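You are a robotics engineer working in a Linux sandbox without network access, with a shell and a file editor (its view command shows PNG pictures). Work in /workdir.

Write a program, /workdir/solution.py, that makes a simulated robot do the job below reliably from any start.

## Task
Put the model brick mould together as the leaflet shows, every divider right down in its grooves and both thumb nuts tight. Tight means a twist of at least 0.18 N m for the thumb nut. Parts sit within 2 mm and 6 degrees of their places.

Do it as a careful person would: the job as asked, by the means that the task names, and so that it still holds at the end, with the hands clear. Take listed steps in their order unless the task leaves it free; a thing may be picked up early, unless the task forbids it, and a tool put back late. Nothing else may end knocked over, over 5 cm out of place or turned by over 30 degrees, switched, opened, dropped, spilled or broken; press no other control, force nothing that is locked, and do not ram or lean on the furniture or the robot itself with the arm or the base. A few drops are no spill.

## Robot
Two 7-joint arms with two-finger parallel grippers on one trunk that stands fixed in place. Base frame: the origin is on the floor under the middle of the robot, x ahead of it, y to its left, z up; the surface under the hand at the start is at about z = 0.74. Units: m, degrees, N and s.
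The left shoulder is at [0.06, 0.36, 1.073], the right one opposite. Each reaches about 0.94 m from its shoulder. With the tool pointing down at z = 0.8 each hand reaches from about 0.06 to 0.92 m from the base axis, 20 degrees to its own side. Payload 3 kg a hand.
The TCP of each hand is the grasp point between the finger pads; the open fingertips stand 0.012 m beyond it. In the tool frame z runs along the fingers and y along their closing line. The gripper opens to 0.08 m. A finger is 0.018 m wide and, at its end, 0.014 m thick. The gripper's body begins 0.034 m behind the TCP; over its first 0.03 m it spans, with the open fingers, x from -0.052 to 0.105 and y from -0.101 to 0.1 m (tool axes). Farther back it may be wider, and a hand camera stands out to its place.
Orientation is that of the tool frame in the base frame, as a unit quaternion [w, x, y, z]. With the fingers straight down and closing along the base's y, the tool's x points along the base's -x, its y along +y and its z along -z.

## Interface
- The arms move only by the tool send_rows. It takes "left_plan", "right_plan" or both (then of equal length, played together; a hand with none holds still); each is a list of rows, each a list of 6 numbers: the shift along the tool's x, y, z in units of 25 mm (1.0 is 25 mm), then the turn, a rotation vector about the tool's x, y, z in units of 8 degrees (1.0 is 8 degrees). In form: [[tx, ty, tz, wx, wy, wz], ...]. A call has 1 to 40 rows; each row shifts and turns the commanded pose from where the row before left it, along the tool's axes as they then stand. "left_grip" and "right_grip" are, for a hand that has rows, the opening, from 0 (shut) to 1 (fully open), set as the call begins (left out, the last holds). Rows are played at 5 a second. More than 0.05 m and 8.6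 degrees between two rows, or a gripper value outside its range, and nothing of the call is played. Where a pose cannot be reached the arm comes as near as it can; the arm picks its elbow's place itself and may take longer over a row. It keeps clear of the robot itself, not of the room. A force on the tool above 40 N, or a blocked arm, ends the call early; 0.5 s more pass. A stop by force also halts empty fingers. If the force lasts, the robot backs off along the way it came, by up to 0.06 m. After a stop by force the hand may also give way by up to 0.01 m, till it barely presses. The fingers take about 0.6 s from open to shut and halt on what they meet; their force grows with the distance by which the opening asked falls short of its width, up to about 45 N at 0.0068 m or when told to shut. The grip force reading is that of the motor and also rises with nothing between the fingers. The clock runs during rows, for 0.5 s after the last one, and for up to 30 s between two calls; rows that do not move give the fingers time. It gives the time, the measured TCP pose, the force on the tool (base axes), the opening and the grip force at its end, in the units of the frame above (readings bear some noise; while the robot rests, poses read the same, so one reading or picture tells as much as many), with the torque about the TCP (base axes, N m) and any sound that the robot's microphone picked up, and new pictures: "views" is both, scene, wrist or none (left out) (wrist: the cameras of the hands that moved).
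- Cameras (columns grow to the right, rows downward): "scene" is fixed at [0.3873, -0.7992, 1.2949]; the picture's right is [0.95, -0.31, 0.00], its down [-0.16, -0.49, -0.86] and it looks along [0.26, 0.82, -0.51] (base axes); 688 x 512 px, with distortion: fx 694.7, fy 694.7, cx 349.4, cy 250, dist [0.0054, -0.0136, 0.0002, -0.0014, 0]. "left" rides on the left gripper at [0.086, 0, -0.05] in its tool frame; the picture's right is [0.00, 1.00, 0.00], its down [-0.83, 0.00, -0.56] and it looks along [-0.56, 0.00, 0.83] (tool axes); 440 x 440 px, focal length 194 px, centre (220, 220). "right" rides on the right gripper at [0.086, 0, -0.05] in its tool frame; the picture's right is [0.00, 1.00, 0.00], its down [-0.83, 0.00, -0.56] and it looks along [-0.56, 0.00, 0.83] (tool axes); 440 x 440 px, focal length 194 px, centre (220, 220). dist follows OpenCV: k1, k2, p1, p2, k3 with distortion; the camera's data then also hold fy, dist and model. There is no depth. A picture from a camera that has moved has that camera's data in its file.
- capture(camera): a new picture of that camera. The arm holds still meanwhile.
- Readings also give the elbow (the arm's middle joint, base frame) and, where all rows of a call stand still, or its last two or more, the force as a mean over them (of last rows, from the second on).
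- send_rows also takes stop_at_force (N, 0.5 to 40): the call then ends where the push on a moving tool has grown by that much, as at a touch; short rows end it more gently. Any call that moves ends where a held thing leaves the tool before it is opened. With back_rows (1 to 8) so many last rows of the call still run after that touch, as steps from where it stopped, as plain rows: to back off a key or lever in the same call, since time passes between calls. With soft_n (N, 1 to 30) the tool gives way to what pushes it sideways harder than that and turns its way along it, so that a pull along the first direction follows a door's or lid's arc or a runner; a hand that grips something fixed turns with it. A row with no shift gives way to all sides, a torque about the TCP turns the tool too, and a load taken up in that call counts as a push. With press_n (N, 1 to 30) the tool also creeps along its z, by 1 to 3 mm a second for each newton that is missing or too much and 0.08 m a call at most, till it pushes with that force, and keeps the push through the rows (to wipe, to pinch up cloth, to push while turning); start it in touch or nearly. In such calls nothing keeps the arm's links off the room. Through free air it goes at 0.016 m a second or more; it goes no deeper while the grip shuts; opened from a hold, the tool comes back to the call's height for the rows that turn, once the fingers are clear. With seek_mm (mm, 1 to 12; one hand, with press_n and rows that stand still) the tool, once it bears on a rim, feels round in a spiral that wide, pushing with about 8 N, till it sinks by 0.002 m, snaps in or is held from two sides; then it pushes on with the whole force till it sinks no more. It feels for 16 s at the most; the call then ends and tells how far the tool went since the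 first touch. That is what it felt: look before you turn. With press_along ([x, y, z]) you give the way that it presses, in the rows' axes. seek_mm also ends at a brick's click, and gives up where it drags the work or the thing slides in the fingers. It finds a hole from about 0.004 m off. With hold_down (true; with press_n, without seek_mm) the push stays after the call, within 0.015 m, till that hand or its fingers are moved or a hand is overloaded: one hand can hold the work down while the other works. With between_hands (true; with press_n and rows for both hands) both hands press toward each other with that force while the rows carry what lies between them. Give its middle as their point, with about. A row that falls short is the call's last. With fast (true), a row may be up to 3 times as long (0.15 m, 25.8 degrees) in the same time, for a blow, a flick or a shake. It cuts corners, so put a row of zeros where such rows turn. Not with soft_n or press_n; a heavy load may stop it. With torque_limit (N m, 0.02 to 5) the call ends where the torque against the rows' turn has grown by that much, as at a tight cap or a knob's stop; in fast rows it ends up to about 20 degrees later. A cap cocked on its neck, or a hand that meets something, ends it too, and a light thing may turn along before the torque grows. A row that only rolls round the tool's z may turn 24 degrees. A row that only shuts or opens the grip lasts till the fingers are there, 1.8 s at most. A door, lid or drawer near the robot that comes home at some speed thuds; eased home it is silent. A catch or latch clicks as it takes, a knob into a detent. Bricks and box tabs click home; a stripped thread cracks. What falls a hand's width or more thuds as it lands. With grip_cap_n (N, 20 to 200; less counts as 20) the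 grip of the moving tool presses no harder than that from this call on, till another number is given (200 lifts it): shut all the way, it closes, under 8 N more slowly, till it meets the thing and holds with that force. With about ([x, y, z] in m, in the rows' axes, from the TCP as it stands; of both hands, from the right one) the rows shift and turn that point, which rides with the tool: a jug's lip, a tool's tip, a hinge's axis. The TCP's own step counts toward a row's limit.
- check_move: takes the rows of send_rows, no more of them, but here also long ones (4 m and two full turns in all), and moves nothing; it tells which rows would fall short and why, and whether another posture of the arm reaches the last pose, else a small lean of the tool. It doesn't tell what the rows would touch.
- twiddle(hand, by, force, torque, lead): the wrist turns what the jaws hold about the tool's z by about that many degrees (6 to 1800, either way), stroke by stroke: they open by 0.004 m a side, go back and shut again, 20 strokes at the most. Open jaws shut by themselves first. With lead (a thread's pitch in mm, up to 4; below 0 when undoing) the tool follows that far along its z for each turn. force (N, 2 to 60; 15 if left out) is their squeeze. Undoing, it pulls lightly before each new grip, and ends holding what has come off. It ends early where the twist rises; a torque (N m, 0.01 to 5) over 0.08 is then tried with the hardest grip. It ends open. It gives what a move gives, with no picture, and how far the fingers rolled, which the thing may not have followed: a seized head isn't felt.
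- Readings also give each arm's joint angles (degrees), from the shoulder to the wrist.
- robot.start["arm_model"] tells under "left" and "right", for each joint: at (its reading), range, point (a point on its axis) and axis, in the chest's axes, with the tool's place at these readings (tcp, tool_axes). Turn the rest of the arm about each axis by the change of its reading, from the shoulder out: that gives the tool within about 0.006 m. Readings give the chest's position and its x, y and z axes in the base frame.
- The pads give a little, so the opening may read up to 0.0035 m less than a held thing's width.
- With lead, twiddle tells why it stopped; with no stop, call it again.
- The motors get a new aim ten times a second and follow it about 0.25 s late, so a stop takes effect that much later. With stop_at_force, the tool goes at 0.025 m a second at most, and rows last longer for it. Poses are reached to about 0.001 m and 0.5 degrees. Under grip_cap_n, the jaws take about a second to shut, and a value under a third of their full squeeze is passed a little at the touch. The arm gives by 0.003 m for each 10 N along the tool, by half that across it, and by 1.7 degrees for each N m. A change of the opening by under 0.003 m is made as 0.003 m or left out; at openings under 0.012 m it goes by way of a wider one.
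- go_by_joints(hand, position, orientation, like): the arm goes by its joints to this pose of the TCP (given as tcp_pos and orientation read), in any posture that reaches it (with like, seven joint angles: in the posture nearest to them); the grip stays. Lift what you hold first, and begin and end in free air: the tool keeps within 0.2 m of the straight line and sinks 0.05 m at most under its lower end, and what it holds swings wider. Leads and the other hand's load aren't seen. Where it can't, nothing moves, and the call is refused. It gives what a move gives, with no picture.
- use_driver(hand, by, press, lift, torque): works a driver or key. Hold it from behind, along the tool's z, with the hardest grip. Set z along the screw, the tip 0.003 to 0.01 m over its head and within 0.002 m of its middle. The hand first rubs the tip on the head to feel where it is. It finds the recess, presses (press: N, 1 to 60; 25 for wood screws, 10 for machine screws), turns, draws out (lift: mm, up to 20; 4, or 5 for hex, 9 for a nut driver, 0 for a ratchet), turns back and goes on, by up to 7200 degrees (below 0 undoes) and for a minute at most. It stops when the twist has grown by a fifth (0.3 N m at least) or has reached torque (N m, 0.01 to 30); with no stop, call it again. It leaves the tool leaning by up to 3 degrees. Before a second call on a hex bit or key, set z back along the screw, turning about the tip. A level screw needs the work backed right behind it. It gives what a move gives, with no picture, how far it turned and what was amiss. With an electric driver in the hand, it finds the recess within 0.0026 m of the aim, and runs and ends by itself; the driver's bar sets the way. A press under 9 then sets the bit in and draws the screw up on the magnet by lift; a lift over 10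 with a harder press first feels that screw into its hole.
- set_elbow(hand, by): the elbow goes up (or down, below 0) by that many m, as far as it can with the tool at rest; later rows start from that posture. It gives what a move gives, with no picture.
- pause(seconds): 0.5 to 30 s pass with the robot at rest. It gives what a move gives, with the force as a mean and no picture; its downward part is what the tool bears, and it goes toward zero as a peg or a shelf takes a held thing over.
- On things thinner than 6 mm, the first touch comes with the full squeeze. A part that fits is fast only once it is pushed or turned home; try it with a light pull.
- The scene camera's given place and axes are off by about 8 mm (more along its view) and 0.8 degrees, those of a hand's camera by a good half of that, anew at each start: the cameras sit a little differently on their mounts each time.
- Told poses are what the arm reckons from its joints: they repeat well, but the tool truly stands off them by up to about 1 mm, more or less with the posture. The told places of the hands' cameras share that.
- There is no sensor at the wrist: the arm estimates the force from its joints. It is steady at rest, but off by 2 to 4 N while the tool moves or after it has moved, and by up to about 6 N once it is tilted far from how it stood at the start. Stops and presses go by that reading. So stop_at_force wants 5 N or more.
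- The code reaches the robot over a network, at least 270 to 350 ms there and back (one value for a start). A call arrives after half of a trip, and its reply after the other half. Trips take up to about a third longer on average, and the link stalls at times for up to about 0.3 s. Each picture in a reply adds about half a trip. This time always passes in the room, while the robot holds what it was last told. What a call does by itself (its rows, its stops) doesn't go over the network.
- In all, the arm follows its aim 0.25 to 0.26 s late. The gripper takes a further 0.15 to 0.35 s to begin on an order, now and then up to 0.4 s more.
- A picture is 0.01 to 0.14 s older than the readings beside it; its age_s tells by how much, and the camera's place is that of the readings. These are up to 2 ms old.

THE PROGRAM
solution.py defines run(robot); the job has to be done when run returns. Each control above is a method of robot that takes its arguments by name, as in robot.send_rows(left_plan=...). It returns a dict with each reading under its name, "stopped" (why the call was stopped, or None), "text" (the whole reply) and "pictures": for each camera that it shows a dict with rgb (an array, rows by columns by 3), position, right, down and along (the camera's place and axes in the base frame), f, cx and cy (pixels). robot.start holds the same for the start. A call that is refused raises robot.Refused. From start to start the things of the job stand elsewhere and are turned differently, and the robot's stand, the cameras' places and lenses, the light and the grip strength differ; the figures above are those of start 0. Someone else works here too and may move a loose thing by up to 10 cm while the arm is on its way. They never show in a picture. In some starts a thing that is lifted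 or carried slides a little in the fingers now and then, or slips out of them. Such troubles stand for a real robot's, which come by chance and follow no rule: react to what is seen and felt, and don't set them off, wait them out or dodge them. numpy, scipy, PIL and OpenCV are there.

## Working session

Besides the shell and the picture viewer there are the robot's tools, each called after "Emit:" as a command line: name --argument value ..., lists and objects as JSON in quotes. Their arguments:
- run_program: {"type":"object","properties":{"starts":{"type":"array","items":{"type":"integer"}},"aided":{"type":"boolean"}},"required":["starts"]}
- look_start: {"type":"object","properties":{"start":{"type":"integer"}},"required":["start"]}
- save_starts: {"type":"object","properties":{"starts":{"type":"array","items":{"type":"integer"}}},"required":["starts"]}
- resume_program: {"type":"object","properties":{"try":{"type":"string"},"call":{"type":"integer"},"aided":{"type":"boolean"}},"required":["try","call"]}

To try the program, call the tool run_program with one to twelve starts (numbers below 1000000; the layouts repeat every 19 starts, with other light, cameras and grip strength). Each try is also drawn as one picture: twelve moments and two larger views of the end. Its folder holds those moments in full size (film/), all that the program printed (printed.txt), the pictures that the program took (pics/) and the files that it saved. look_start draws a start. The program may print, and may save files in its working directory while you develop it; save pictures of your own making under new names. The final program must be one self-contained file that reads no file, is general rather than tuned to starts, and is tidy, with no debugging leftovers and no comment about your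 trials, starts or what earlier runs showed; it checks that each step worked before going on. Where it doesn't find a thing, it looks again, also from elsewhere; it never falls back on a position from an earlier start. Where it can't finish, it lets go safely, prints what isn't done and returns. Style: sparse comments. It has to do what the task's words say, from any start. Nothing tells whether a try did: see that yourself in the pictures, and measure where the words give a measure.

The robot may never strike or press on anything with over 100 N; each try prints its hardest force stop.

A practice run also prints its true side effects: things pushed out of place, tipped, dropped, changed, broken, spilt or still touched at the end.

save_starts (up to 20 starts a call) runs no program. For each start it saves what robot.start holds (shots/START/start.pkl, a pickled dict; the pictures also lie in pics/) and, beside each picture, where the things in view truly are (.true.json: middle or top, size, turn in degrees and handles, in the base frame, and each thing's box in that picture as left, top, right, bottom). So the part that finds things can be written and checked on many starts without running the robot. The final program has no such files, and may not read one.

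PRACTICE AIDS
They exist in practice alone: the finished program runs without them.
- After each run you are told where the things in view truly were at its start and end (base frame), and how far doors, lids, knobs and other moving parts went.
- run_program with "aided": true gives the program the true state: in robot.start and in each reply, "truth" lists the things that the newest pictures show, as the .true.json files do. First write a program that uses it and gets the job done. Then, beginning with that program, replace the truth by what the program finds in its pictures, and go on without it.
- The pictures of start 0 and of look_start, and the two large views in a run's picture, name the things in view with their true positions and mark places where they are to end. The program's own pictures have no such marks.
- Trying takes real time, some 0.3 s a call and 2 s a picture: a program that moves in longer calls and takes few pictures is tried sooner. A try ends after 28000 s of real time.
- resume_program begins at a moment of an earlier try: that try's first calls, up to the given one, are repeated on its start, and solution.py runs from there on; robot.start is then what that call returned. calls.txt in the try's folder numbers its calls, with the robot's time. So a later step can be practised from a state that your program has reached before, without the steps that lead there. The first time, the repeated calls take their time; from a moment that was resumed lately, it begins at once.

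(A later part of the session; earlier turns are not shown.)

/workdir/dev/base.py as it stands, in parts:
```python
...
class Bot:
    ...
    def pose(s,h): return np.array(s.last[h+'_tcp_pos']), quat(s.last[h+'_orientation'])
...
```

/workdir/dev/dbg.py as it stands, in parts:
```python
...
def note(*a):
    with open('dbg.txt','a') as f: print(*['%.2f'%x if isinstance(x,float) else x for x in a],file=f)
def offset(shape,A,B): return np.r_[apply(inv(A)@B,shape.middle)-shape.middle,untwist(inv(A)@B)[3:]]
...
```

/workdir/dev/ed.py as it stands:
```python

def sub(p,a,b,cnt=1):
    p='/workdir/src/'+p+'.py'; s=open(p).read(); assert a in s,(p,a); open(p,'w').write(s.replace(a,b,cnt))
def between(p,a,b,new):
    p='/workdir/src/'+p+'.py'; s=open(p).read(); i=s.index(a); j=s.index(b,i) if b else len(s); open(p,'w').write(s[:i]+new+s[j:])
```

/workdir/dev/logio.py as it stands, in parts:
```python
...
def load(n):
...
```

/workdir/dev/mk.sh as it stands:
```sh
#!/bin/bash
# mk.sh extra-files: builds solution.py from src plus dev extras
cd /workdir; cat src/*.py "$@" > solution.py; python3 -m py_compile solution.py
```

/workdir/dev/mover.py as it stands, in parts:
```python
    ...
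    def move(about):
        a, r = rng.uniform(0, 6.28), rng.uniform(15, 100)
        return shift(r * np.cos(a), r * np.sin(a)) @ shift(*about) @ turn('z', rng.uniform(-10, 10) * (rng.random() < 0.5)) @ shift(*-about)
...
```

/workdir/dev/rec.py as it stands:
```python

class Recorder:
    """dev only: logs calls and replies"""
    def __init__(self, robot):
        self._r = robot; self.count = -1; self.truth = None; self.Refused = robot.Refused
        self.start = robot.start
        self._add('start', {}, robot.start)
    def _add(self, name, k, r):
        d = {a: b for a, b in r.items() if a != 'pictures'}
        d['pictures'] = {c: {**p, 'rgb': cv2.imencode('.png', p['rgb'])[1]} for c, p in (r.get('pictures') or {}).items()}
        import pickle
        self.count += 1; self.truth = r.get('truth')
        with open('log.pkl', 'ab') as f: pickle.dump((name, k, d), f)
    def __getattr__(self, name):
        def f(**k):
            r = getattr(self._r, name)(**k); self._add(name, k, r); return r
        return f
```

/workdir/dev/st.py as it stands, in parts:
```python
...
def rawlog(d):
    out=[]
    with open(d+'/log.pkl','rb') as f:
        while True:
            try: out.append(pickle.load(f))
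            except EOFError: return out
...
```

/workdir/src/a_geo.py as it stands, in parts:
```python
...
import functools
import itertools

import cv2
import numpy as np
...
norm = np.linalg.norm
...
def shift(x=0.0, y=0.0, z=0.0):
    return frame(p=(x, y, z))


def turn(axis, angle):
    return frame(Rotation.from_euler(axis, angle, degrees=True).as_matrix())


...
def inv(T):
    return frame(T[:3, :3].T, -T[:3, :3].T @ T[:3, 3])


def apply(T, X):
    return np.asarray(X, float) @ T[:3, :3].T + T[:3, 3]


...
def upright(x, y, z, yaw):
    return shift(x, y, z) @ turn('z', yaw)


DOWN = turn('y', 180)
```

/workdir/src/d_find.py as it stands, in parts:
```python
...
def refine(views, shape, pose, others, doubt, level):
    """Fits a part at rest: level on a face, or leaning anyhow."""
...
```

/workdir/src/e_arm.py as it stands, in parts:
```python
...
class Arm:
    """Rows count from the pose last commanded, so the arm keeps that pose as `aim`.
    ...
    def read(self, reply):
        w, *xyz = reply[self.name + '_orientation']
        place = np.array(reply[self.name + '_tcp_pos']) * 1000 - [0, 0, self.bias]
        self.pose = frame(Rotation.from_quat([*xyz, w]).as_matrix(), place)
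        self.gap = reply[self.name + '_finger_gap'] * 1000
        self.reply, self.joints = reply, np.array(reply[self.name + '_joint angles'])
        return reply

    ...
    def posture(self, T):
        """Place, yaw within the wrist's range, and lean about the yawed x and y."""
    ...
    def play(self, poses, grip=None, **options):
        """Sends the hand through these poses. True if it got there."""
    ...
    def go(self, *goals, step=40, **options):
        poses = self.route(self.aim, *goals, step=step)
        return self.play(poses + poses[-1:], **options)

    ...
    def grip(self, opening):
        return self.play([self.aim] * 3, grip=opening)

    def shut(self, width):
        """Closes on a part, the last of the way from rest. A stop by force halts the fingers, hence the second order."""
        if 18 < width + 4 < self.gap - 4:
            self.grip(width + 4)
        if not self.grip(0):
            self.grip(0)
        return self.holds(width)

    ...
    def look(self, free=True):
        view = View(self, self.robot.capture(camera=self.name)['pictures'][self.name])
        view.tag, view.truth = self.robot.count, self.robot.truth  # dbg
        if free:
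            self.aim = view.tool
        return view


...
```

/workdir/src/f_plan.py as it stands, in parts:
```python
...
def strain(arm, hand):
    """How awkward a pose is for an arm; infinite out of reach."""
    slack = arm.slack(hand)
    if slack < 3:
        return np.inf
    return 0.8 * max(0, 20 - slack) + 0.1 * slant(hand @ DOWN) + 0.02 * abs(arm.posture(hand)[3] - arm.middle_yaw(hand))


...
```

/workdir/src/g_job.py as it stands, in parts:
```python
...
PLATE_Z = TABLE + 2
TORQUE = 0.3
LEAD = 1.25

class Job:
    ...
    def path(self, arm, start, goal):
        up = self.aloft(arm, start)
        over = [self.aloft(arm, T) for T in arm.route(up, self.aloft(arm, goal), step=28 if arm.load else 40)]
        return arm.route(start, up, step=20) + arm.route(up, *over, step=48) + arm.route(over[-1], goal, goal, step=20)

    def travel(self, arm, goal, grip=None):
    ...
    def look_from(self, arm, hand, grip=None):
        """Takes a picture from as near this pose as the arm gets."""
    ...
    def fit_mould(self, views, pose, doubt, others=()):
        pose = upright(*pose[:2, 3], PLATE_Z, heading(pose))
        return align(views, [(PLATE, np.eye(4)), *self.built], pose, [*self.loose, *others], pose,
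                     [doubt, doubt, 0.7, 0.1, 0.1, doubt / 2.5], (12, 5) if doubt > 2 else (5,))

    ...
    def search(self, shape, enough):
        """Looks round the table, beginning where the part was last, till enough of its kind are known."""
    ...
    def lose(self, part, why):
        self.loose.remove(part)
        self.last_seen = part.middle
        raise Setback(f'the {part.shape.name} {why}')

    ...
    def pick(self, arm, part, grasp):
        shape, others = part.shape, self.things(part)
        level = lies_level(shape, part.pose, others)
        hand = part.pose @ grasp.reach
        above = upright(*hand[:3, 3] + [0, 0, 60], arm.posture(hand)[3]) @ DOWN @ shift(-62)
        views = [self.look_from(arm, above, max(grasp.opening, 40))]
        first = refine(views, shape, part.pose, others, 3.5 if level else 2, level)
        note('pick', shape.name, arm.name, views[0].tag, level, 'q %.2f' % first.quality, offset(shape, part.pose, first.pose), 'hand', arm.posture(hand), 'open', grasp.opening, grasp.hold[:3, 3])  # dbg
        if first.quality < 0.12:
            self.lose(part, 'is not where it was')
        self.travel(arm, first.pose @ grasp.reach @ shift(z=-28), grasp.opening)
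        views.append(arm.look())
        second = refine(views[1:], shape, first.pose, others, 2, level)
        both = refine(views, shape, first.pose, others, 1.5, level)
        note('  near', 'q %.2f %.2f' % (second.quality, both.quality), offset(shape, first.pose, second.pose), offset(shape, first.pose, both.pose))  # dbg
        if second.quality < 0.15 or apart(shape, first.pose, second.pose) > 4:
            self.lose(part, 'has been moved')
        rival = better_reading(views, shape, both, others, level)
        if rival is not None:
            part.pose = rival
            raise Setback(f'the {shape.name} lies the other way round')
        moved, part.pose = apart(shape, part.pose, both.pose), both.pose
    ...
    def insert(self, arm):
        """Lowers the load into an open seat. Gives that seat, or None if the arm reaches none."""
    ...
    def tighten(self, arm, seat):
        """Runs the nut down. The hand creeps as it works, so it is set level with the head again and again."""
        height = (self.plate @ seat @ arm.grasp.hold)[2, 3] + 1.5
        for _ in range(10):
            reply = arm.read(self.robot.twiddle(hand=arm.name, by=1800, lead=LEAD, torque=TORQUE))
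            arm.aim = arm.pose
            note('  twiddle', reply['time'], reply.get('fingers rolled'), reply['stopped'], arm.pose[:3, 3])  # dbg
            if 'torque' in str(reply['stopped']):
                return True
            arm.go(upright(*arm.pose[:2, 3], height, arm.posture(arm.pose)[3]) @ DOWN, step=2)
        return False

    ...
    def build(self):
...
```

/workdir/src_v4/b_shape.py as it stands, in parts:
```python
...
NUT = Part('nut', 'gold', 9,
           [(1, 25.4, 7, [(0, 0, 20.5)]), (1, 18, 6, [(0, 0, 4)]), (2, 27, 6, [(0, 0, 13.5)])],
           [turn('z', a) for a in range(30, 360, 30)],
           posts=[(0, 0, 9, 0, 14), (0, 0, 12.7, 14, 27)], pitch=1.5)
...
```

```bash
cd /workdir; cat > dev/anom.py <<'EOF'
import json,glob,numpy as np,collections,sys
rows=[]
for d in sorted(glob.glob('/workdir/shots/*'),key=lambda s:int(s.split('/')[-1])):
    T={}
    for f in glob.glob(d+'/pics/*.true.json'):
        j=json.load(open(f)); j=j if isinstance(j,list) else j.get('things',j)
        for t in j: T[(t['name'],tuple(t['centre']))]=t
    T=list(T.values()); B={t['name'].split()[0]:t for t in T if 'board' in t['name']}
    for t in T:
        k=t['name'].split()[-1]
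        if k in('spine','divider','rail','bar','nut'):
            b=B.get('divider' if k in('spine','divider') else 'clamp')
            if not b: continue
            a=np.radians(b['yaw']); v=(np.array(t['centre'])-b['centre'])*1000
            rows.append((int(d.split('/')[-1]),k,np.array([v[0]*np.cos(a)+v[1]*np.sin(a),-v[0]*np.sin(a)+v[1]*np.cos(a)]),(t['yaw']-b['yaw']+180)%360-180,t.get('tilt'),t['centre']))
print(len({r[0] for r in rows}),'starts')
for r in rows:
    n=sum(1 for q in rows if q[1]==r[1] and np.linalg.norm(q[2]-r[2])<6 and abs(q[3]-r[3])<3)
    if n<8 or r[4]: print(r[0],r[0]%19,r[1],r[2].round(),r[3],r[4],r[5])
EOF
python3 dev/anom.py
```

```text
59 starts
2 2 rail [-157.  113.] -4.0 3 [0.818, -0.119, 0.761]
8 8 rail [ 18. 115.] -5.0 0 [0.875, -0.238, 0.762]
502 8 rail [ 18. 115.] -5.0 0 [0.875, -0.238, 0.762]
515 2 rail [-157.  113.] -4.0 3 [0.818, -0.119, 0.761]
521 8 rail [ 18. 115.] -5.0 0 [0.875, -0.238, 0.762]
534 2 rail [-157.  113.] -4.0 3 [0.818, -0.119, 0.761]
```

```bash
cd /workdir; grep -h "twiddle" runs/019_start5[789]/dbg.txt | cut -c1-260 | head -14; python3 - <<'EOF'
import sys; sys.path.insert(0,'/workdir/dev')
from st import *
L=rawlog('/workdir/runs/019_start59')
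r=[r for n,k,r in L if n=='twiddle'][-1]; print({k:v for k,v in r.items() if k not in('text','pictures','truth') and 'left' not in k and 'chest' not in k})
print([t for t in L[-8][2].get('truth') or [] if 'nut' in t['name']][:1])
EOF
```

```text
  twiddle 1134.20 1060.00 None [652.6 -64.6 816.1]
  twiddle 1198.90 900.00 None [652.8 -64.7 811.5]
  twiddle 1238.10 220.00 the twist at the wrist rose to the torque asked for [652.4 -64.9 812.9]
  twiddle 1394.70 1080.00 None [736.  110.2 816.3]
  twiddle 1459.90 900.00 None [735.1 110.9 812. ]
  twiddle 1498.80 220.00 the twist at the wrist rose to the torque asked for [735.4 110.7 814.6]
  twiddle 1216.00 1060.00 None [ 708.9 -120.3  815.4]
  twiddle 1283.70 890.00 None [ 707.9 -120.5  812.5]
  twiddle 1322.80 245.00 the twist at the wrist rose to the torque asked for [ 707.6 -121.4  813.3]
  twiddle 1442.20 1050.00 None [732.8  72.1 815.9]
  twiddle 1508.40 900.00 None [726.7  74.7 811.3]
  twiddle 1555.60 261.00 the twist at the wrist rose to the torque asked for [725.8  74.  814. ]
  twiddle 1106.70 1070.00 None [680.6 -89.7 816.8]
  twiddle 1171.80 900.00 None [680.  -89.6 811.4]
{'stopped': 'the twist at the wrist rose to the torque asked for', 'time': 1476.5, 'right_tcp_pos': [0.642, 0.1003, 0.8125], 'right_orientation': [0.001, 0.777, -0.63, -0.001], 'right_ft_force': [-1.6, -2.4, 0.3], 'right_mean force': [-1.64, -2.47, 0.24], 'right_torque': [0.09, -0.01, -0.02], 'right_finger_gap': 0.0405, 'right_grip_force': 0.1, 'right_joint angles': [24.2, 55.6, 19.8, 74.6, -20.4, 53.3, -53.7], 'right_elbow': [0.326, -0.21, 1.188], 'fingers rolled': 235.0, 'strokes': 5}
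[{'name': 'thumb nut', 'centre': [0.641, 0.1, 0.801], 'size': [0.026, 0.026, 0.027], 'yaw': 144.0, 'tilt': 0, 'foot_top_z': [0.788, 0.815]}]
```

```bash
cd /workdir; cat > dev/x_tight.py <<'EOF'

_plain_hook = hook
def hook(job):
    job = _plain_hook(job); build = job.build
    def my_build():
        build()
        for shape, seat in job.built[-2:]:
            hold = shift(z=20.5) @ DOWN @ shift(z=-5)
            arm, hand = min(((a, job.plate @ seat @ T @ hold) for a in job.arms for T in NUT.twins), key=lambda h: strain(*h))
            def yaw():
                v = arm.look(False); p = apply(job.plate @ seat, NUT.middle)
                return [(t['yaw'], t['centre'][2]) for t in v.truth if 'nut' in t['name'] and norm(np.array(t['centre']) * 1000 - p) < 10]
            job.look_from(arm, shift(z=30) @ hand, 40); arm.move(hand, step=4); y0 = yaw()
            arm.shut(25.4); note('TEST', arm.name, y0, yaw(), arm.reply[arm.name + '_torque'])
            for k in range(6):
                arm.go(arm.aim @ turn('z', 0.5)); note('   ', k, arm.reply[arm.name + '_torque'], yaw(), arm.posture(arm.pose)[3])
            arm.go(arm.aim @ turn('z', -3)); arm.grip(40); arm.move(shift(z=30) @ arm.aim)
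    job.build = my_build
    return job
EOF
dev/mk.sh dev/rec.py dev/dbg.py dev/x_tight.py
```

```text
(no output)
```

Emit:
run_program --starts '[61,62,63]' --aided true

```text
start 61: the program ran to its end; ended at 1189 s after 410 calls; force stops 0; side effects: none; picture: runs/022_start61/film.png
truly, at the start (base frame, m): mould plate middle [0.679, 0.065, 0.768], turned -90.0 degrees; slotted spine middle [0.78, 0.331, 0.764], turned -92.0 degrees; mould divider middle [0.578, 0.399, 0.769], turned -92.0 degrees; mould divider middle [0.573, 0.279, 0.769], turned -92.0 degrees; mould divider middle [0.643, 0.396, 0.769], turned -92.0 degrees; mould divider middle [0.638, 0.277, 0.769], turned -92.0 degrees; mould divider middle [0.705, 0.334, 0.769], turned -92.0 degrees; side rail middle [0.749, -0.208, 0.762], turned -86.0 degrees; clamp bar middle [0.628, -0.125, 0.752], turned -86.0 degrees; side rail middle [0.813, -0.204, 0.762], turned -86.0 degrees; clamp bar middle [0.632, -0.185, 0.752], turned -86.0 degrees; thumb nut middle [0.601, -0.252, 0.761], turned -86.0 degrees; thumb nut middle [0.664, -0.298, 0.761], turned -86.0 degrees; clamp parts board middle [0.709, -0.21, 0.744], turned -86.0 degrees; divider parts board middle [0.685, 0.335, 0.75], turned -92.0 degrees; mould leaflet middle [0.975, 0.065, 0.873], turned -90.0 degrees
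truly, at the end (base frame, m): mould plate middle [0.677, 0.064, 0.768], turned -90.0 degrees; slotted spine middle [0.677, 0.064, 0.767], turned -90.0 degrees; mould divider middle [0.677, 0.14, 0.777], turned 180.0 degrees; mould divider middle [0.677, 0.026, 0.777], turned 180.0 degrees; mould divider middle [0.677, 0.102, 0.777], turned 180.0 degrees; mould divider middle [0.677, -0.012, 0.777], turned 180.0 degrees; mould divider middle [0.677, 0.064, 0.777], turned 180.0 degrees; side rail middle [0.652, 0.064, 0.767], turned -90.0 degrees; clamp bar middle [0.677, -0.033, 0.782], turned -90.0 degrees; side rail middle [0.702, 0.064, 0.767], turned 90.0 degrees; clamp bar middle [0.677, 0.161, 0.782], turned -90.0 degrees; thumb nut middle [0.677, -0.033, 0.8], turned -105.0 degrees; thumb nut middle [0.677, 0.161, 0.8], turned -50.0 degrees; divider parts board middle [0.686, 0.335, 0.75], turned -92.0 degrees; clamp parts board middle [0.709, -0.211, 0.744], turned -86.0 degrees
the divider slipped out of the fingers
The mould is together and both nuts are tight.

start 62: the program ran to its end; ended at 1332 s after 462 calls; force stops 0; side effects: none; picture: runs/022_start62/film.png
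truly, at the start (base frame, m): mould plate middle [0.67, -0.028, 0.768], turned -100.0 degrees; slotted spine middle [0.808, 0.265, 0.764], turned -88.0 degrees; mould divider middle [0.602, 0.319, 0.769], turned -88.0 degrees; mould divider middle [0.605, 0.199, 0.769], turned -88.0 degrees; mould divider middle [0.667, 0.321, 0.769], turned -88.0 degrees; mould divider middle [0.67, 0.201, 0.769], turned -88.0 degrees; mould divider middle [0.733, 0.263, 0.769], turned -88.0 degrees; side rail middle [0.75, -0.32, 0.762], turned -90.0 degrees; clamp bar middle [0.635, -0.23, 0.752], turned -90.0 degrees; side rail middle [0.815, -0.32, 0.762], turned -90.0 degrees; clamp bar middle [0.635, -0.29, 0.752], turned -90.0 degrees; thumb nut middle [0.6, -0.355, 0.761], turned -90.0 degrees; thumb nut middle [0.66, -0.405, 0.761], turned -90.0 degrees; clamp parts board middle [0.71, -0.32, 0.744], turned -90.0 degrees; divider parts board middle [0.713, 0.262, 0.75], turned -88.0 degrees
truly, at the end (base frame, m): mould plate middle [0.667, -0.029, 0.768], turned -101.0 degrees; slotted spine middle [0.667, -0.03, 0.767], turned -101.0 degrees; mould divider middle [0.682, 0.045, 0.777], turned 169.0 degrees; mould divider middle [0.66, -0.067, 0.777], turned 169.0 degrees; mould divider middle [0.675, 0.007, 0.777], turned 169.0 degrees; mould divider middle [0.653, -0.104, 0.777], turned 169.0 degrees; mould divider middle [0.668, -0.03, 0.777], turned 169.0 degrees; side rail middle [0.642, -0.025, 0.767], turned -101.0 degrees; clamp bar middle [0.686, 0.065, 0.782], turned -101.0 degrees; side rail middle [0.692, -0.034, 0.767], turned 79.0 degrees; clamp bar middle [0.649, -0.124, 0.782], turned -101.0 degrees; thumb nut middle [0.686, 0.066, 0.8], turned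 -83.0 degrees; thumb nut middle [0.649, -0.125, 0.8], turned -71.0 degrees; clamp parts board middle [0.71, -0.32, 0.744], turned -90.0 degrees; divider parts board middle [0.713, 0.262, 0.75], turned -88.0 degrees; sealed plaster tub middle [0.985, 0.565, 0.803], turned -75.0 degrees
the spine slipped out of the fingers
the rail slipped out of the fingers
The mould is together and both nuts are tight.

start 63: the program ran to its end; ended at 1179 s after 394 calls; force stops 0; side effects: none; picture: runs/022_start63/film.png
truly, at the start (base frame, m): mould plate middle [0.67, 0.072, 0.768], turned -70.0 degrees; slotted spine middle [0.795, 0.347, 0.764], turned -89.0 degrees; mould divider middle [0.589, 0.405, 0.769], turned -89.0 degrees; mould divider middle [0.591, 0.285, 0.769], turned -89.0 degrees; mould divider middle [0.654, 0.406, 0.769], turned -89.0 degrees; mould divider middle [0.656, 0.286, 0.769], turned -89.0 degrees; mould divider middle [0.72, 0.347, 0.769], turned -89.0 degrees; side rail middle [0.75, -0.22, 0.762], turned -90.0 degrees; clamp bar middle [0.635, -0.13, 0.752], turned -90.0 degrees; side rail middle [0.815, -0.22, 0.762], turned -90.0 degrees; clamp bar middle [0.635, -0.19, 0.752], turned -90.0 degrees; thumb nut middle [0.6, -0.255, 0.761], turned -90.0 degrees; thumb nut middle [0.66, -0.305, 0.761], turned -90.0 degrees; divider parts board middle [0.7, 0.346, 0.75], turned -89.0 degrees; clamp parts board middle [0.71, -0.22, 0.744], turned -90.0 degrees
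truly, at the end (base frame, m): mould plate middle [0.67, 0.072, 0.768], turned -71.0 degrees; slotted spine middle [0.67, 0.072, 0.767], turned -71.0 degrees; mould divider middle [0.645, 0.143, 0.777], turned -160.0 degrees; mould divider middle [0.683, 0.036, 0.777], turned -160.0 degrees; mould divider middle [0.695, 0.0, 0.777], turned -160.0 degrees; mould divider middle [0.67, 0.072, 0.777], turned -160.0 degrees; mould divider middle [0.658, 0.107, 0.777], turned -160.0 degrees; side rail middle [0.646, 0.063, 0.767], turned -70.0 degrees; clamp bar middle [0.703, -0.019, 0.782], turned -70.0 degrees; side rail middle [0.694, 0.08, 0.767], turned 110.0 degrees; clamp bar middle [0.638, 0.163, 0.782], turned -70.0 degrees; thumb nut middle [0.702, -0.02, 0.8], turned -85.0 degrees; thumb nut middle [0.637, 0.163, 0.8], turned -82.0 degrees; divider parts board middle [0.7, 0.346, 0.75], turned -89.0 degrees; clamp parts board middle [0.71, -0.22, 0.744], turned -90.0 degrees
the bar is not where it was
The mould is together and both nuts are tight.
```

```bash
cd /workdir; grep -h -A6 "^TEST" runs/020_*/dbg.txt | cut -c1-150; grep -c tuck runs/020_*/dbg.txt
```

```text
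grep: runs/020_*/dbg.txt: No such file or directory
grep: runs/020_*/dbg.txt: No such file or directory
```

```bash
cd /workdir; grep -h -A6 "^TEST" runs/022_*/dbg.txt | cut -c1-150; grep -c tuck runs/022_*/dbg.txt; grep -n -B3 -A8 "bar is not where" runs/022_start63/dbg.txt | cut -c1-200
```

```text
TEST left [(-107.0, 0.8)] [(-108.0, 0.8)] [0.19, 0.26, 0.02]
    0 [0.05, -0.11, 0.1] [(-108.0, 0.8)] -90.40
    1 [-0.01, -0.08, 0.07] [(-108.0, 0.8)] -90.97
    2 [0.09, 0.51, 0.2] [(-108.0, 0.8)] -91.46
    3 [0.09, 0.4, 0.24] [(-108.0, 0.8)] -91.94
    4 [-0.04, -0.29, -0.03] [(-108.0, 0.8)] -92.59
    5 [-0.09, -0.07, 0.06] [(-108.0, 0.8)] -93.00
TEST left [(-51.0, 0.8)] [(-51.0, 0.8)] [0.24, -0.11, -0.03]
    0 [-0.08, 0.07, 0.08] [(-51.0, 0.8)] -60.41
    1 [-0.02, 0.23, 0.12] [(-51.0, 0.8)] -60.93
    2 [0.13, -0.09, 0.21] [(-52.0, 0.8)] -61.44
    3 [-0.16, 0.06, 0.13] [(-52.0, 0.8)] -61.85
    4 [-0.08, 0.29, 0.1] [(-52.0, 0.8)] -62.26
    5 [-0.11, 0.31, 0.19] [(-52.0, 0.8)] -62.77
--
TEST right [(-81.0, 0.8)] [(-81.0, 0.8)] [-0.25, -0.15, -0.01]
    0 [-0.24, -0.28, 0.13] [(-81.0, 0.8)] 79.13
    1 [-0.21, -0.29, 0.19] [(-82.0, 0.8)] 78.72
    2 [-0.2, -0.31, 0.16] [(-82.0, 0.8)] 78.30
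    3 [-0.19, -0.3, 0.17] [(-83.0, 0.8)] 77.41
    4 [-0.18, -0.4, 0.15] [(-83.0, 0.8)] 77.09
    5 [-0.19, -0.32, 0.12] [(-83.0, 0.8)] 76.68
TEST right [(-73.0, 0.8)] [(-73.0, 0.8)] [-0.32, -0.07, -0.04]
    0 [-0.23, -0.03, 0.1] [(-73.0, 0.8)] 78.80
    1 [-0.26, -0.01, 0.09] [(-73.0, 0.8)] 78.55
    2 [-0.28, 0.11, 0.08] [(-73.0, 0.8)] 78.23
    3 [-0.09, -0.03, 0.02] [(-73.0, 0.8)] 77.50
    4 [-0.11, 0.08, 0.06] [(-73.0, 0.8)] 76.93
    5 [-0.09, 0.11, 0.08] [(-73.0, 0.8)] 76.60
--
TEST left [(-88.0, 0.8)] [(-87.0, 0.8)] [0.16, -0.03, -0.02]
    0 [0.15, 0.0, -0.02] [(-87.0, 0.8)] -70.62
    1 [0.22, 0.04, 0.21] [(-87.0, 0.8)] -71.04
    2 [0.11, 0.03, 0.24] [(-87.0, 0.8)] -71.61
    3 [0.13, -0.05, 0.14] [(-87.0, 0.8)] -72.18
    4 [0.14, -0.13, 0.16] [(-87.0, 0.8)] -72.59
    5 [0.23, 0.01, 0.14] [(-88.0, 0.8)] -73.07
TEST left [(-81.0, 0.8)] [(-81.0, 0.8)] [-0.07, -0.25, 0.14]
    0 [-0.06, -0.25, 0.35] [(-81.0, 0.8)] -70.30
    1 [-0.07, -0.23, 0.35] [(-82.0, 0.8)] -70.62
    2 [-0.08, -0.1, 0.42] [(-82.0, 0.8)] -71.20
    3 [-0.04, -0.03, 0.47] [(-82.0, 0.8)] -71.61
    4 [0.01, -0.21, 0.37] [(-83.0, 0.8)] -72.43
    5 [0.0, -0.07, 0.37] [(-83.0, 0.8)] -72.75
runs/022_start61/dbg.txt:1
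runs/022_start62/dbg.txt:1
runs/022_start63/dbg.txt:1
140-judge divider 235 [ 0.1  0.3  0.3 -0.3  0.2  0.3] apart 0.6 q [0.44] | plate err [ 0.8  0.7 -0.2] rel err [ 0.1 -0.9  0.7] true [75.6  1.  35.1]
141-== bar left direct 536.10
142-pick bar left 239 True q -0.01 [-0.9 -0.9  0.2  0.   0.  -0.6] hand [ 634.7 -129.2  760.7  -89.9   -0.     0. ] open 80 [ 0.  0. 13.]
143:!! the bar is not where it was
144-search bar [ 634.7 -129.2  752.2]
145-  confirm bar [ 634.8 -189.3  751.8] 0.84
146-found bar [ 635.1 -129.5  752. ] 180 top 1064 q 0.88
147-== bar left direct 549.40
148-pick bar left 249 True q 0.14 [ 0.6 -1.7 -0.4 -0.   0.   0.3] hand [ 635.1 -129.5  760.5  -89.9   -0.     0. ] open 80 [ 0.  0. -4.]
149-  near q 0.65 0.30 [-0.6  1.3  0.6  0.  -0.  -0.1] [-0.4  0.4  0.1  0.  -0.   0. ]
150-  shut 1.08 73.30
151-  load 257 [-0.3 -0.1  0.6  0.1  5.6 -0.1] q 0.48
```

```bash
cd /workdir; cat dev/pics.py | head -20; python3 dev/pics.py 022_start63 239-239,249-252 3 440; python3 - <<'EOF'
import sys; sys.path.insert(0,'/workdir/dev')
from st import *
L=rawlog('/workdir/runs/022_start61')
tw=[i for i,(n,k,r) in enumerate(L) if n=='twiddle']; print(tw)
for i in range(tw[-1],tw[-1]+14):
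    n,k,r=L[i]; print(i,n,[x for x in k],r.get('left_tcp_pos'),r.get('left_finger_gap'))
print(L[tw[-1]][2]['text'][-400:])
EOF
sed -n 355,362p runs/022_start61/calls.txt | cut -c1-150
```

```text
import sys; sys.path.insert(0,'/workdir/dev')
from st import *
# pics.py DIR a b [cols] [size]
L=rawlog('/workdir/runs/'+sys.argv[1]); ims=[]
rng=[tuple(map(int,x.split('-'))) for x in sys.argv[2].split(',')]; size=int(sys.argv[4]) if len(sys.argv)>4 else 440
for i,(n,k,r) in enumerate(L):
    if any(x[0]<=i<=x[-1] for x in rng):
        for p in r['pictures'].values():
            im=cv2.resize(cv2.imdecode(p['rgb'],1)[:340],None,fx=size/440,fy=size/440,interpolation=cv2.INTER_CUBIC); cv2.putText(im,str(i),(4,16),0,0.55,(255,255,0),2); ims.append(im)
grid(ims,int(sys.argv[3]) if len(sys.argv)>3 else 3)
[311, 313, 315, 356, 358, 360]
360 twiddle ['hand', 'by', 'lead', 'torque'] [0.6768, 0.1613, 0.8108] 0.0408
361 send_rows ['left_plan', 'left_grip'] [0.6768, 0.1612, 0.8108] 0.0357
362 send_rows ['left_plan'] [0.6768, 0.1609, 0.8391] 0.0357
363 capture ['camera'] None None
364 send_rows ['left_plan', 'left_grip'] [0.6771, 0.159, 0.8573] 0.0801
365 capture ['camera'] None None
366 send_rows ['left_plan', 'left_grip'] [0.6772, -0.0335, 0.8396] 0.0399
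367 capture ['camera'] None None
368 send_rows ['left_plan'] [0.6771, -0.0326, 0.8113] 0.0399
369 capture ['camera'] None None
370 send_rows ['left_plan', 'left_grip'] [0.6771, -0.0325, 0.8113] 0.0291
371 send_rows ['left_plan', 'left_grip'] [0.6768, -0.0329, 0.8112] 0.0252
372 capture ['camera'] None None
373 send_rows ['left_plan'] [0.6766, -0.0328, 0.8113] 0.0252
0.38, 0.13, 0.4]
right_torque: [-0.12, 0.13, -0.02]
right_finger_gap: 0.0414
right_grip_force: 0.0
right_joint angles: [-13.3, 10.4, 0.5, 128.2, 0.1, 41.4, -12.9]
right_elbow: [0.1948, -0.3912, 1.3691]
chest position: [0.0002, -0.0001, 1.073]
chest axes: [[1.0, 0.0, 0.0], [0.0, 1.0, 0.0], [0.0, 0.0, 1.0]]
fingers rolled: 209.0
strokes: 4
stopped: the twist at the wrist rose to the torque asked for
355 952.7 s send_rows
356 1019.1 s twiddle
357 1020.7 s send_rows
358 1085.1 s twiddle
359 1086.6 s send_rows
360 1122.8 s twiddle
361 1124.7 s send_rows
362 1126.5 s send_rows
```

View /workdir/m1.png

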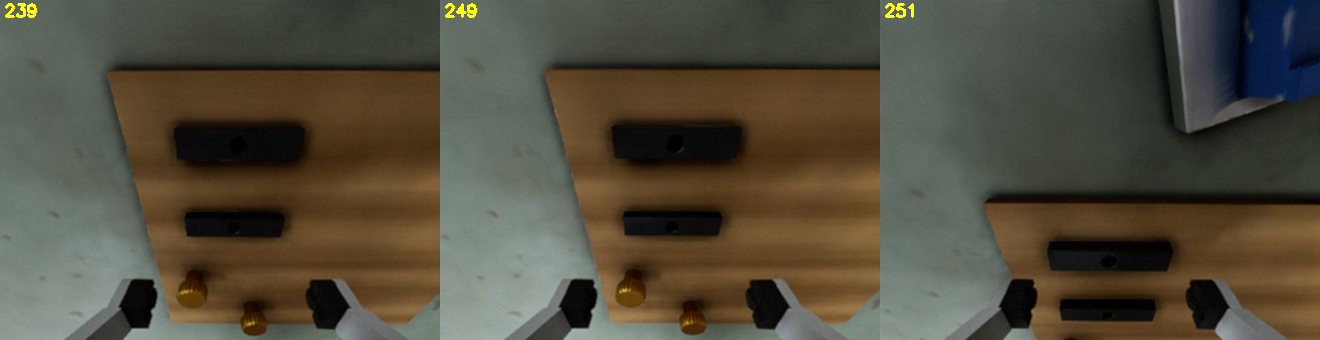

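```bash
cd /workdir; python3 - <<'EOF'
import re,glob,collections,numpy as np
Q=collections.defaultdict(list)
for f in glob.glob('runs/01[1-9]_*/dbg.txt')+glob.glob('runs/022_*/dbg.txt'):
    L=open(f).read().split('\n')
    for i,l in enumerate(L):
        m=re.match(r'pick (\w+) \w+ (\d+) (\w+) q (\S+)',l)
        if m:
            n=re.match(r'  near q (\S+) (\S+)',L[i+1]) 
            if n: Q[m[1]].append((float(m[4]),float(n[1]),f[5:16],m[2]))
for k,v in Q.items():
    a=np.array([x[:2] for x in v]); print(k,len(v),np.percentile(a[:,0],[0,2,10,50]).round(2),np.percentile(a[:,1],[0,2,10,50]).round(2),sorted(v)[:3])
EOF
cat > dev/x_t2.py <<'EOF'

def run(robot):
    robot = Recorder(robot); arm = Arm(robot, 'left')
    def yaw():
        robot.capture(camera='left'); T = robot.truth
        return [(t['name'][-3:], t['yaw']) for t in T if 'plate' in t['name'] or 'nut' in t['name'] and norm(np.array(t['centre'][:2]) * 1000 - arm.pose[:2, 3]) < 10]
    note('begin', yaw(), arm.gap, arm.reply['left_torque'])
    for limit in (0.15, 0.2, 0.25, 0.3, 0.35, 0.45):
        arm.shut(25.4); a = arm.posture(arm.pose)[3]; t0 = arm.reply['left_torque'][2]
        arm.play([arm.aim @ turn('z', k) for k in range(1, 21)], torque_limit=limit)
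        note(limit, 'turned', a - arm.posture(arm.pose)[3], t0, arm.reply['left_torque'][2], yaw(), str(arm.reply['stopped'])[:120])
        arm.grip(34)
EOF
dev/mk.sh dev/rec.py dev/dbg.py dev/x_t2.py
```

```text
spine 90 [0.42 0.48 0.61 0.84] [-0.59  0.5   0.63  0.84] [(0.42, 0.5, '015_start53', '52'), (0.45, 0.68, '022_start63', '37'), (0.49, 0.49, '017_start53', '52')]
rail 117 [0.31 0.4  0.65 0.82] [0.28 0.39 0.68 0.8 ] [(0.31, 0.44, '013_start44', '272'), (0.37, 0.28, '013_start44', '240'), (0.38, 0.35, '013_start44', '208')]
bar 102 [0.14 0.24 0.42 0.77] [-0.56  0.34  0.48  0.75] [(0.14, 0.27, '013_start41', '2431'), (0.14, 0.65, '022_start63', '249'), (0.24, 0.34, '015_start57', '368')]
nut 106 [0.36 0.45 0.6  0.71] [0.28 0.34 0.44 0.56] [(0.36, 0.6, '015_start56', '438'), (0.42, 0.28, '015_start56', '488'), (0.44, 0.37, '015_start56', '507')]
divider 311 [0.19 0.35 0.45 0.59] [0.12 0.4  0.49 0.64] [(0.19, 0.31, '014_start49', '602'), (0.23, 0.12, '013_start42', '235'), (0.29, 0.34, '014_start49', '300')]
```

Emit:
resume_program --try "022_start61" --call 368 --aided true

```text
start 61: the program ran to its end; ended at 1189 s after 31 calls; force stops 0; side effects: none; picture: runs/023_start61/film.png
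truly, at the start (base frame, m): mould plate middle [0.679, 0.065, 0.768], turned -90.0 degrees; slotted spine middle [0.78, 0.331, 0.764], turned -92.0 degrees; mould divider middle [0.578, 0.399, 0.769], turned -92.0 degrees; mould divider middle [0.573, 0.279, 0.769], turned -92.0 degrees; mould divider middle [0.643, 0.396, 0.769], turned -92.0 degrees; mould divider middle [0.638, 0.277, 0.769], turned -92.0 degrees; mould divider middle [0.705, 0.334, 0.769], turned -92.0 degrees; side rail middle [0.749, -0.208, 0.762], turned -86.0 degrees; clamp bar middle [0.628, -0.125, 0.752], turned -86.0 degrees; side rail middle [0.813, -0.204, 0.762], turned -86.0 degrees; clamp bar middle [0.632, -0.185, 0.752], turned -86.0 degrees; thumb nut middle [0.601, -0.252, 0.761], turned -86.0 degrees; thumb nut middle [0.664, -0.298, 0.761], turned -86.0 degrees; clamp parts board middle [0.709, -0.21, 0.744], turned -86.0 degrees; divider parts board middle [0.685, 0.335, 0.75], turned -92.0 degrees; mould leaflet middle [0.975, 0.065, 0.873], turned -90.0 degrees
truly, at the end (base frame, m): mould plate middle [0.677, 0.064, 0.768], turned -90.0 degrees; slotted spine middle [0.677, 0.064, 0.767], turned -90.0 degrees; mould divider middle [0.677, 0.14, 0.777], turned 180.0 degrees; mould divider middle [0.677, 0.026, 0.777], turned 180.0 degrees; mould divider middle [0.677, 0.102, 0.777], turned 179.0 degrees; mould divider middle [0.677, -0.012, 0.777], turned 179.0 degrees; mould divider middle [0.677, 0.064, 0.777], turned 180.0 degrees; side rail middle [0.652, 0.064, 0.767], turned -90.0 degrees; clamp bar middle [0.677, -0.032, 0.782], turned -91.0 degrees; side rail middle [0.702, 0.064, 0.767], turned 90.0 degrees; clamp bar middle [0.677, 0.161, 0.782],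 turned -90.0 degrees; thumb nut middle [0.677, -0.033, 0.8], turned -117.0 degrees; thumb nut middle [0.677, 0.161, 0.8], turned -51.0 degrees; clamp parts board middle [0.709, -0.211, 0.744], turned -86.0 degrees; mould leaflet middle [0.975, 0.065, 0.873], turned -90.0 degrees; divider parts board middle [0.686, 0.335, 0.75], turned -92.0 degrees
```

```bash
cd /workdir; d=$(ls -td runs/*/ | head -1); echo $d; grep -v "  stop" $d/dbg.txt | cut -c1-250
```

```text
runs/023_start61/
begin [('ate', -90.0), ('nut', -107.0)] 39.90 [0.18, 0.13, 0.06]
0.15 turned 5.19 0.14 -0.15 [('ate', -90.0), ('nut', -109.0)] stopped in row 7 (left hand): the torque grew by the amount asked; the commanded pose is now the measured one
0.20 turned 0.73 0.06 -0.10 [('ate', -90.0), ('nut', -109.0)] stopped in row 3 (left hand): the torque grew by the amount asked; the commanded pose is now the measured one
0.25 turned 1.13 0.03 -0.17 [('ate', -90.0), ('nut', -109.0)] stopped in row 3 (left hand): the torque grew by the amount asked; the commanded pose is now the measured one
0.30 turned 0.65 -0.01 -0.11 [('ate', -90.0), ('nut', -110.0)] stopped in row 3 (left hand): the torque grew by the amount asked; the commanded pose is now the measured one
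0.35 turned 2.76 0.00 -0.05 [('ate', -90.0), ('nut', -112.0)] stopped in row 4 (left hand): the torque grew by the amount asked; the commanded pose is now the measured one
0.45 turned 7.27 0.00 -0.09 [('ate', -90.0), ('nut', -117.0)] stopped in row 9 (left hand): the torque grew by the amount asked; the commanded pose is now the measured one
```

```bash
cd /workdir; cat > dev/x_t2.py <<'EOF'

def run(robot):
    robot = Recorder(robot); arm = Arm(robot, 'left')
    def yaw():
        robot.capture(camera='left'); T = robot.truth
        return [t['yaw'] for t in T if 'plate' in t['name'] or 'nut' in t['name'] and norm(np.array(t['centre'][:2]) * 1000 - arm.pose[:2, 3]) < 10]
    def sound(): return [(k, v) for k, v in arm.reply.items() if 'sound' in k or 'heard' in k]
    note('begin', yaw(), arm.gap, arm.reply['left_torque']); home = arm.aim
    for limit in (0.03, 0.06, 0.1, 0.15):
        for back in (1, -1):
            arm.go(home @ turn('z', -3 * back)); a = arm.posture(arm.pose)[3]; t0 = arm.reply['left_torque'][2]
            arm.play([arm.aim @ turn('z', k) for k in range(1, 11)], torque_limit=limit)
            note('free', limit, 'turned', a - arm.posture(arm.pose)[3], t0, arm.reply['left_torque'][2]); arm.go(home)
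    def loosen(by):
        arm.grip(34); arm.go(home); arm.shut(25.4); arm.go(arm.aim @ turn('z', -by)); arm.grip(34); arm.go(home); note('loosened', yaw())
    loosen(40); arm.shut(25.4); arm.go(arm.aim @ turn('z', 3))
    for limit in (0.06, 0.1, 0.15, 0.2, 0.25, 0.3):
        arm.go(arm.aim @ turn('z', -6)); t0 = arm.reply['left_torque'][2]; y0 = yaw()
        arm.play([arm.aim @ turn('z', k) for k in range(1, 41)], torque_limit=limit)
        note('curve', limit, t0, arm.reply['left_torque'][2], y0, yaw())
    for torque in (0.1, 0.18, 0.3, 0.3, 0.4, 0.4, 0.5, 0.5, 0.7, 1.0):
        loosen(70)
        r = arm.read(robot.twiddle(hand='left', by=400, lead=LEAD, torque=torque)); arm.aim = arm.pose
        note('twiddle', torque, r['stopped'], r['fingers rolled'], yaw(), arm.pose[:3, 3], sound())
EOF
dev/mk.sh dev/rec.py dev/dbg.py dev/x_t2.py
```

```text
(no output)
```

Emit:
resume_program --try "022_start61" --call 368 --aided true

```text
start 61: the program ran to its end; ended at 1673 s after 160 calls; force stops 0; side effects: none; picture: runs/024_start61/film.png
truly, at the start (base frame, m): mould plate middle [0.679, 0.065, 0.768], turned -90.0 degrees; slotted spine middle [0.78, 0.331, 0.764], turned -92.0 degrees; mould divider middle [0.578, 0.399, 0.769], turned -92.0 degrees; mould divider middle [0.573, 0.279, 0.769], turned -92.0 degrees; mould divider middle [0.643, 0.396, 0.769], turned -92.0 degrees; mould divider middle [0.638, 0.277, 0.769], turned -92.0 degrees; mould divider middle [0.705, 0.334, 0.769], turned -92.0 degrees; side rail middle [0.749, -0.208, 0.762], turned -86.0 degrees; clamp bar middle [0.628, -0.125, 0.752], turned -86.0 degrees; side rail middle [0.813, -0.204, 0.762], turned -86.0 degrees; clamp bar middle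 [0.632, -0.185, 0.752], turned -86.0 degrees; thumb nut middle [0.601, -0.252, 0.761], turned -86.0 degrees; thumb nut middle [0.664, -0.298, 0.761], turned -86.0 degrees; clamp parts board middle [0.709, -0.21, 0.744], turned -86.0 degrees; divider parts board middle [0.685, 0.335, 0.75], turned -92.0 degrees; mould leaflet middle [0.975, 0.065, 0.873], turned -90.0 degrees
truly, at the end (base frame, m): mould plate middle [0.681, 0.061, 0.768], turned -92.0 degrees; slotted spine middle [0.681, 0.061, 0.767], turned -92.0 degrees; mould divider middle [0.684, 0.137, 0.777], turned 178.0 degrees; mould divider middle [0.68, 0.024, 0.777], turned 178.0 degrees; mould divider middle [0.682, 0.099, 0.777], turned 178.0 degrees; mould divider middle [0.678, -0.014, 0.777], turned 178.0 degrees; mould divider middle [0.681, 0.061, 0.777], turned 178.0 degrees; side rail middle [0.656, 0.063, 0.767], turned -92.0 degrees; clamp bar middle [0.677, -0.035, 0.782], turned -92.0 degrees; side rail middle [0.706, 0.061, 0.767], turned 88.0 degrees; clamp bar middle [0.685, 0.158, 0.782], turned -92.0 degrees; thumb nut middle [0.677, -0.036, 0.8], turned -122.0 degrees; thumb nut middle [0.685, 0.158, 0.8], turned -53.0 degrees; clamp parts board middle [0.709, -0.211, 0.744], turned -86.0 degrees; mould leaflet middle [0.975, 0.065, 0.873], turned -90.0 degrees; divider parts board middle [0.686, 0.335, 0.75], turned -92.0 degrees
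```

```bash
cd /workdir; d=$(ls -td runs/*/ | head -1); echo $d; grep -v "  stop" $d/dbg.txt | cut -c1-250
```

```text
runs/024_start61/
begin [-90.0, -107.0] 39.90 [0.18, 0.13, 0.06]
free 0.03 turned 1.13 0.02 -0.04
free 0.03 turned 2.11 -0.07 -0.08
free 0.06 turned 2.03 -0.04 -0.03
free 0.06 turned 3.89 -0.03 -0.06
free 0.10 turned 9.73 0.03 -0.04
free 0.10 turned 0.89 -0.12 -0.05
free 0.15 turned 3.97 -0.14 0.00
free 0.15 turned 9.91 -0.07 -0.09
loosened [-90.0, -67.0]
curve 0.06 -0.13 -0.06 [-90.0, -64.0] [-90.0, -65.0]
curve 0.10 -0.08 -0.01 [-90.0, -59.0] [-90.0, -64.0]
curve 0.15 0.02 0.04 [-90.0, -58.0] [-90.0, -72.0]
curve 0.20 -0.14 0.11 [-90.0, -66.0] [-90.0, -72.0]
curve 0.25 -0.17 -0.11 [-90.0, -66.0] [-90.0, -89.0]
curve 0.30 -0.03 -0.09 [-90.0, -83.0] [-90.0, -110.0]
loosened [-90.0, -39.0]
twiddle 0.10 the twist at the wrist rose to the torque asked for 48.00 [-90.0, -89.0] [676.8 -33.  811.1] []
loosened [-90.0, -18.0]
twiddle 0.18 the twist at the wrist rose to the torque asked for 86.00 [-90.0, -107.0] [676.7 -33.  810.7] []
loosened [-90.0, -37.0]
twiddle 0.30 the twist at the wrist rose to the torque asked for 64.00 [-90.0, -117.0] [676.3 -33.2 810.9] []
loosened [-90.0, -52.0]
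twiddle 0.30 the twist at the wrist rose to the torque asked for 52.00 [-90.0, -110.0] [676.7 -32.9 811.1] []
loosened [-90.0, -40.0]
twiddle 0.40 the twist at the wrist rose to the torque asked for 331.00 [-91.0, -119.0] [675.3 -33.8 812.9] []
loosened [-91.0, -53.0]
twiddle 0.40 the twist at the wrist rose to the torque asked for 219.00 [-91.0, -119.0] [676.  -32.6 811.9] []
loosened [-91.0, -52.0]
twiddle 0.50 the twist at the wrist rose to the torque asked for 201.00 [-92.0, -121.0] [673.1 -34.9 812.7] []
loosened [-91.0, -53.0]
twiddle 0.50 the twist at the wrist rose to the torque asked for 242.00 [-93.0, -121.0] [673.9 -35.4 813.8] []
loosened [-91.0, -53.0]
twiddle 0.70 it turns too hard, or the strokes slip, at about 0.60 N m 164.00 [-93.0, -120.0] [675.2 -35.8 811.9] []
loosened [-92.0, -53.0]
twiddle 1.00 it turns too hard, or the strokes slip, at about 0.56 N m 164.00 [-92.0, -122.0] [677.2 -35.7 813.4] []
```

```bash
cd /workdir; cat > /tmp/e6.py <<'EOF'
import sys; sys.path.insert(0,'/workdir/dev')
from ed import *
sub('g_job',"TORQUE = 0.3\n","TORQUE = 0.45  # N m; well over the 0.18 wanted, as the wrist's reading is rough\n")
sub('g_job','''            if 'torque' in str(reply['stopped']):
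                return True
''','''            slipped = re.search(r'at about ([\\d.]+) N m', str(reply['stopped']))
            if 'torque asked for' in str(reply['stopped']) or slipped and float(slipped[1]) > 0.75 * TORQUE:
                return True
''')
sub('a_geo',"import itertools\n","import itertools\nimport re\n")
between('g_job',"        above = upright(*hand[:3, 3] + [0, 0, 60]","        self.travel(arm, first.pose @ grasp.reach",'''        above = upright(*hand[:3, 3] + [0, 0, 60], arm.posture(hand)[3]) @ DOWN
        for back in (62, 0):
            views = [self.look_from(arm, above @ shift(-back), max(grasp.opening, 40))]
            first = refine(views, shape, part.pose, others, 3.5 if level else 2, level)
            note('pick', shape.name, arm.name, views[0].tag, level, 'q %.2f' % first.quality, offset(shape, part.pose, first.pose), 'hand', arm.posture(hand), 'open', grasp.opening, grasp.hold[:3, 3])  # dbg
            if first.quality > 0.2:
                break
        if first.quality < 0.12:
            self.lose(part, 'is not where it was')
''')
EOF
python3 /tmp/e6.py; cat > dev/x_tight.py <<'EOF'

_plain_hook = hook
def hook(job):
    job = _plain_hook(job); build = job.build
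    def my_build():
        build()
        for shape, seat in job.built[-2:]:
            hold = shift(z=20.5) @ DOWN @ shift(z=-5)
            arm, hand = min(((a, job.plate @ seat @ T @ hold) for a in job.arms for T in NUT.twins), key=lambda h: strain(*h))
            def yaw():
                v = arm.look(False); p = apply(job.plate @ seat, NUT.middle)
                return [t['yaw'] for t in v.truth if 'plate' in t['name'] or 'nut' in t['name'] and norm(np.array(t['centre']) * 1000 - p) < 15]
            v = job.look_from(arm, shift(z=30) @ hand, 40); old = job.plate; job.plate = job.fit_mould([v], job.plate, 4).pose
            arm.move(job.plate @ inv(old) @ hand, step=4); y0 = yaw()
            r = arm.read(job.robot.twiddle(hand=arm.name, by=200, torque=1.0, force=40)); arm.aim = arm.pose
            note('TEST', arm.name, y0, yaw(), r['stopped'], [k for k in r if 'sound' in k])
            arm.grip(40); arm.move(shift(z=30) @ arm.aim)
    job.build = my_build
    return job
EOF
dev/mk.sh dev/rec.py dev/dbg.py dev/x_tight.py
```

```text
(no output)
```

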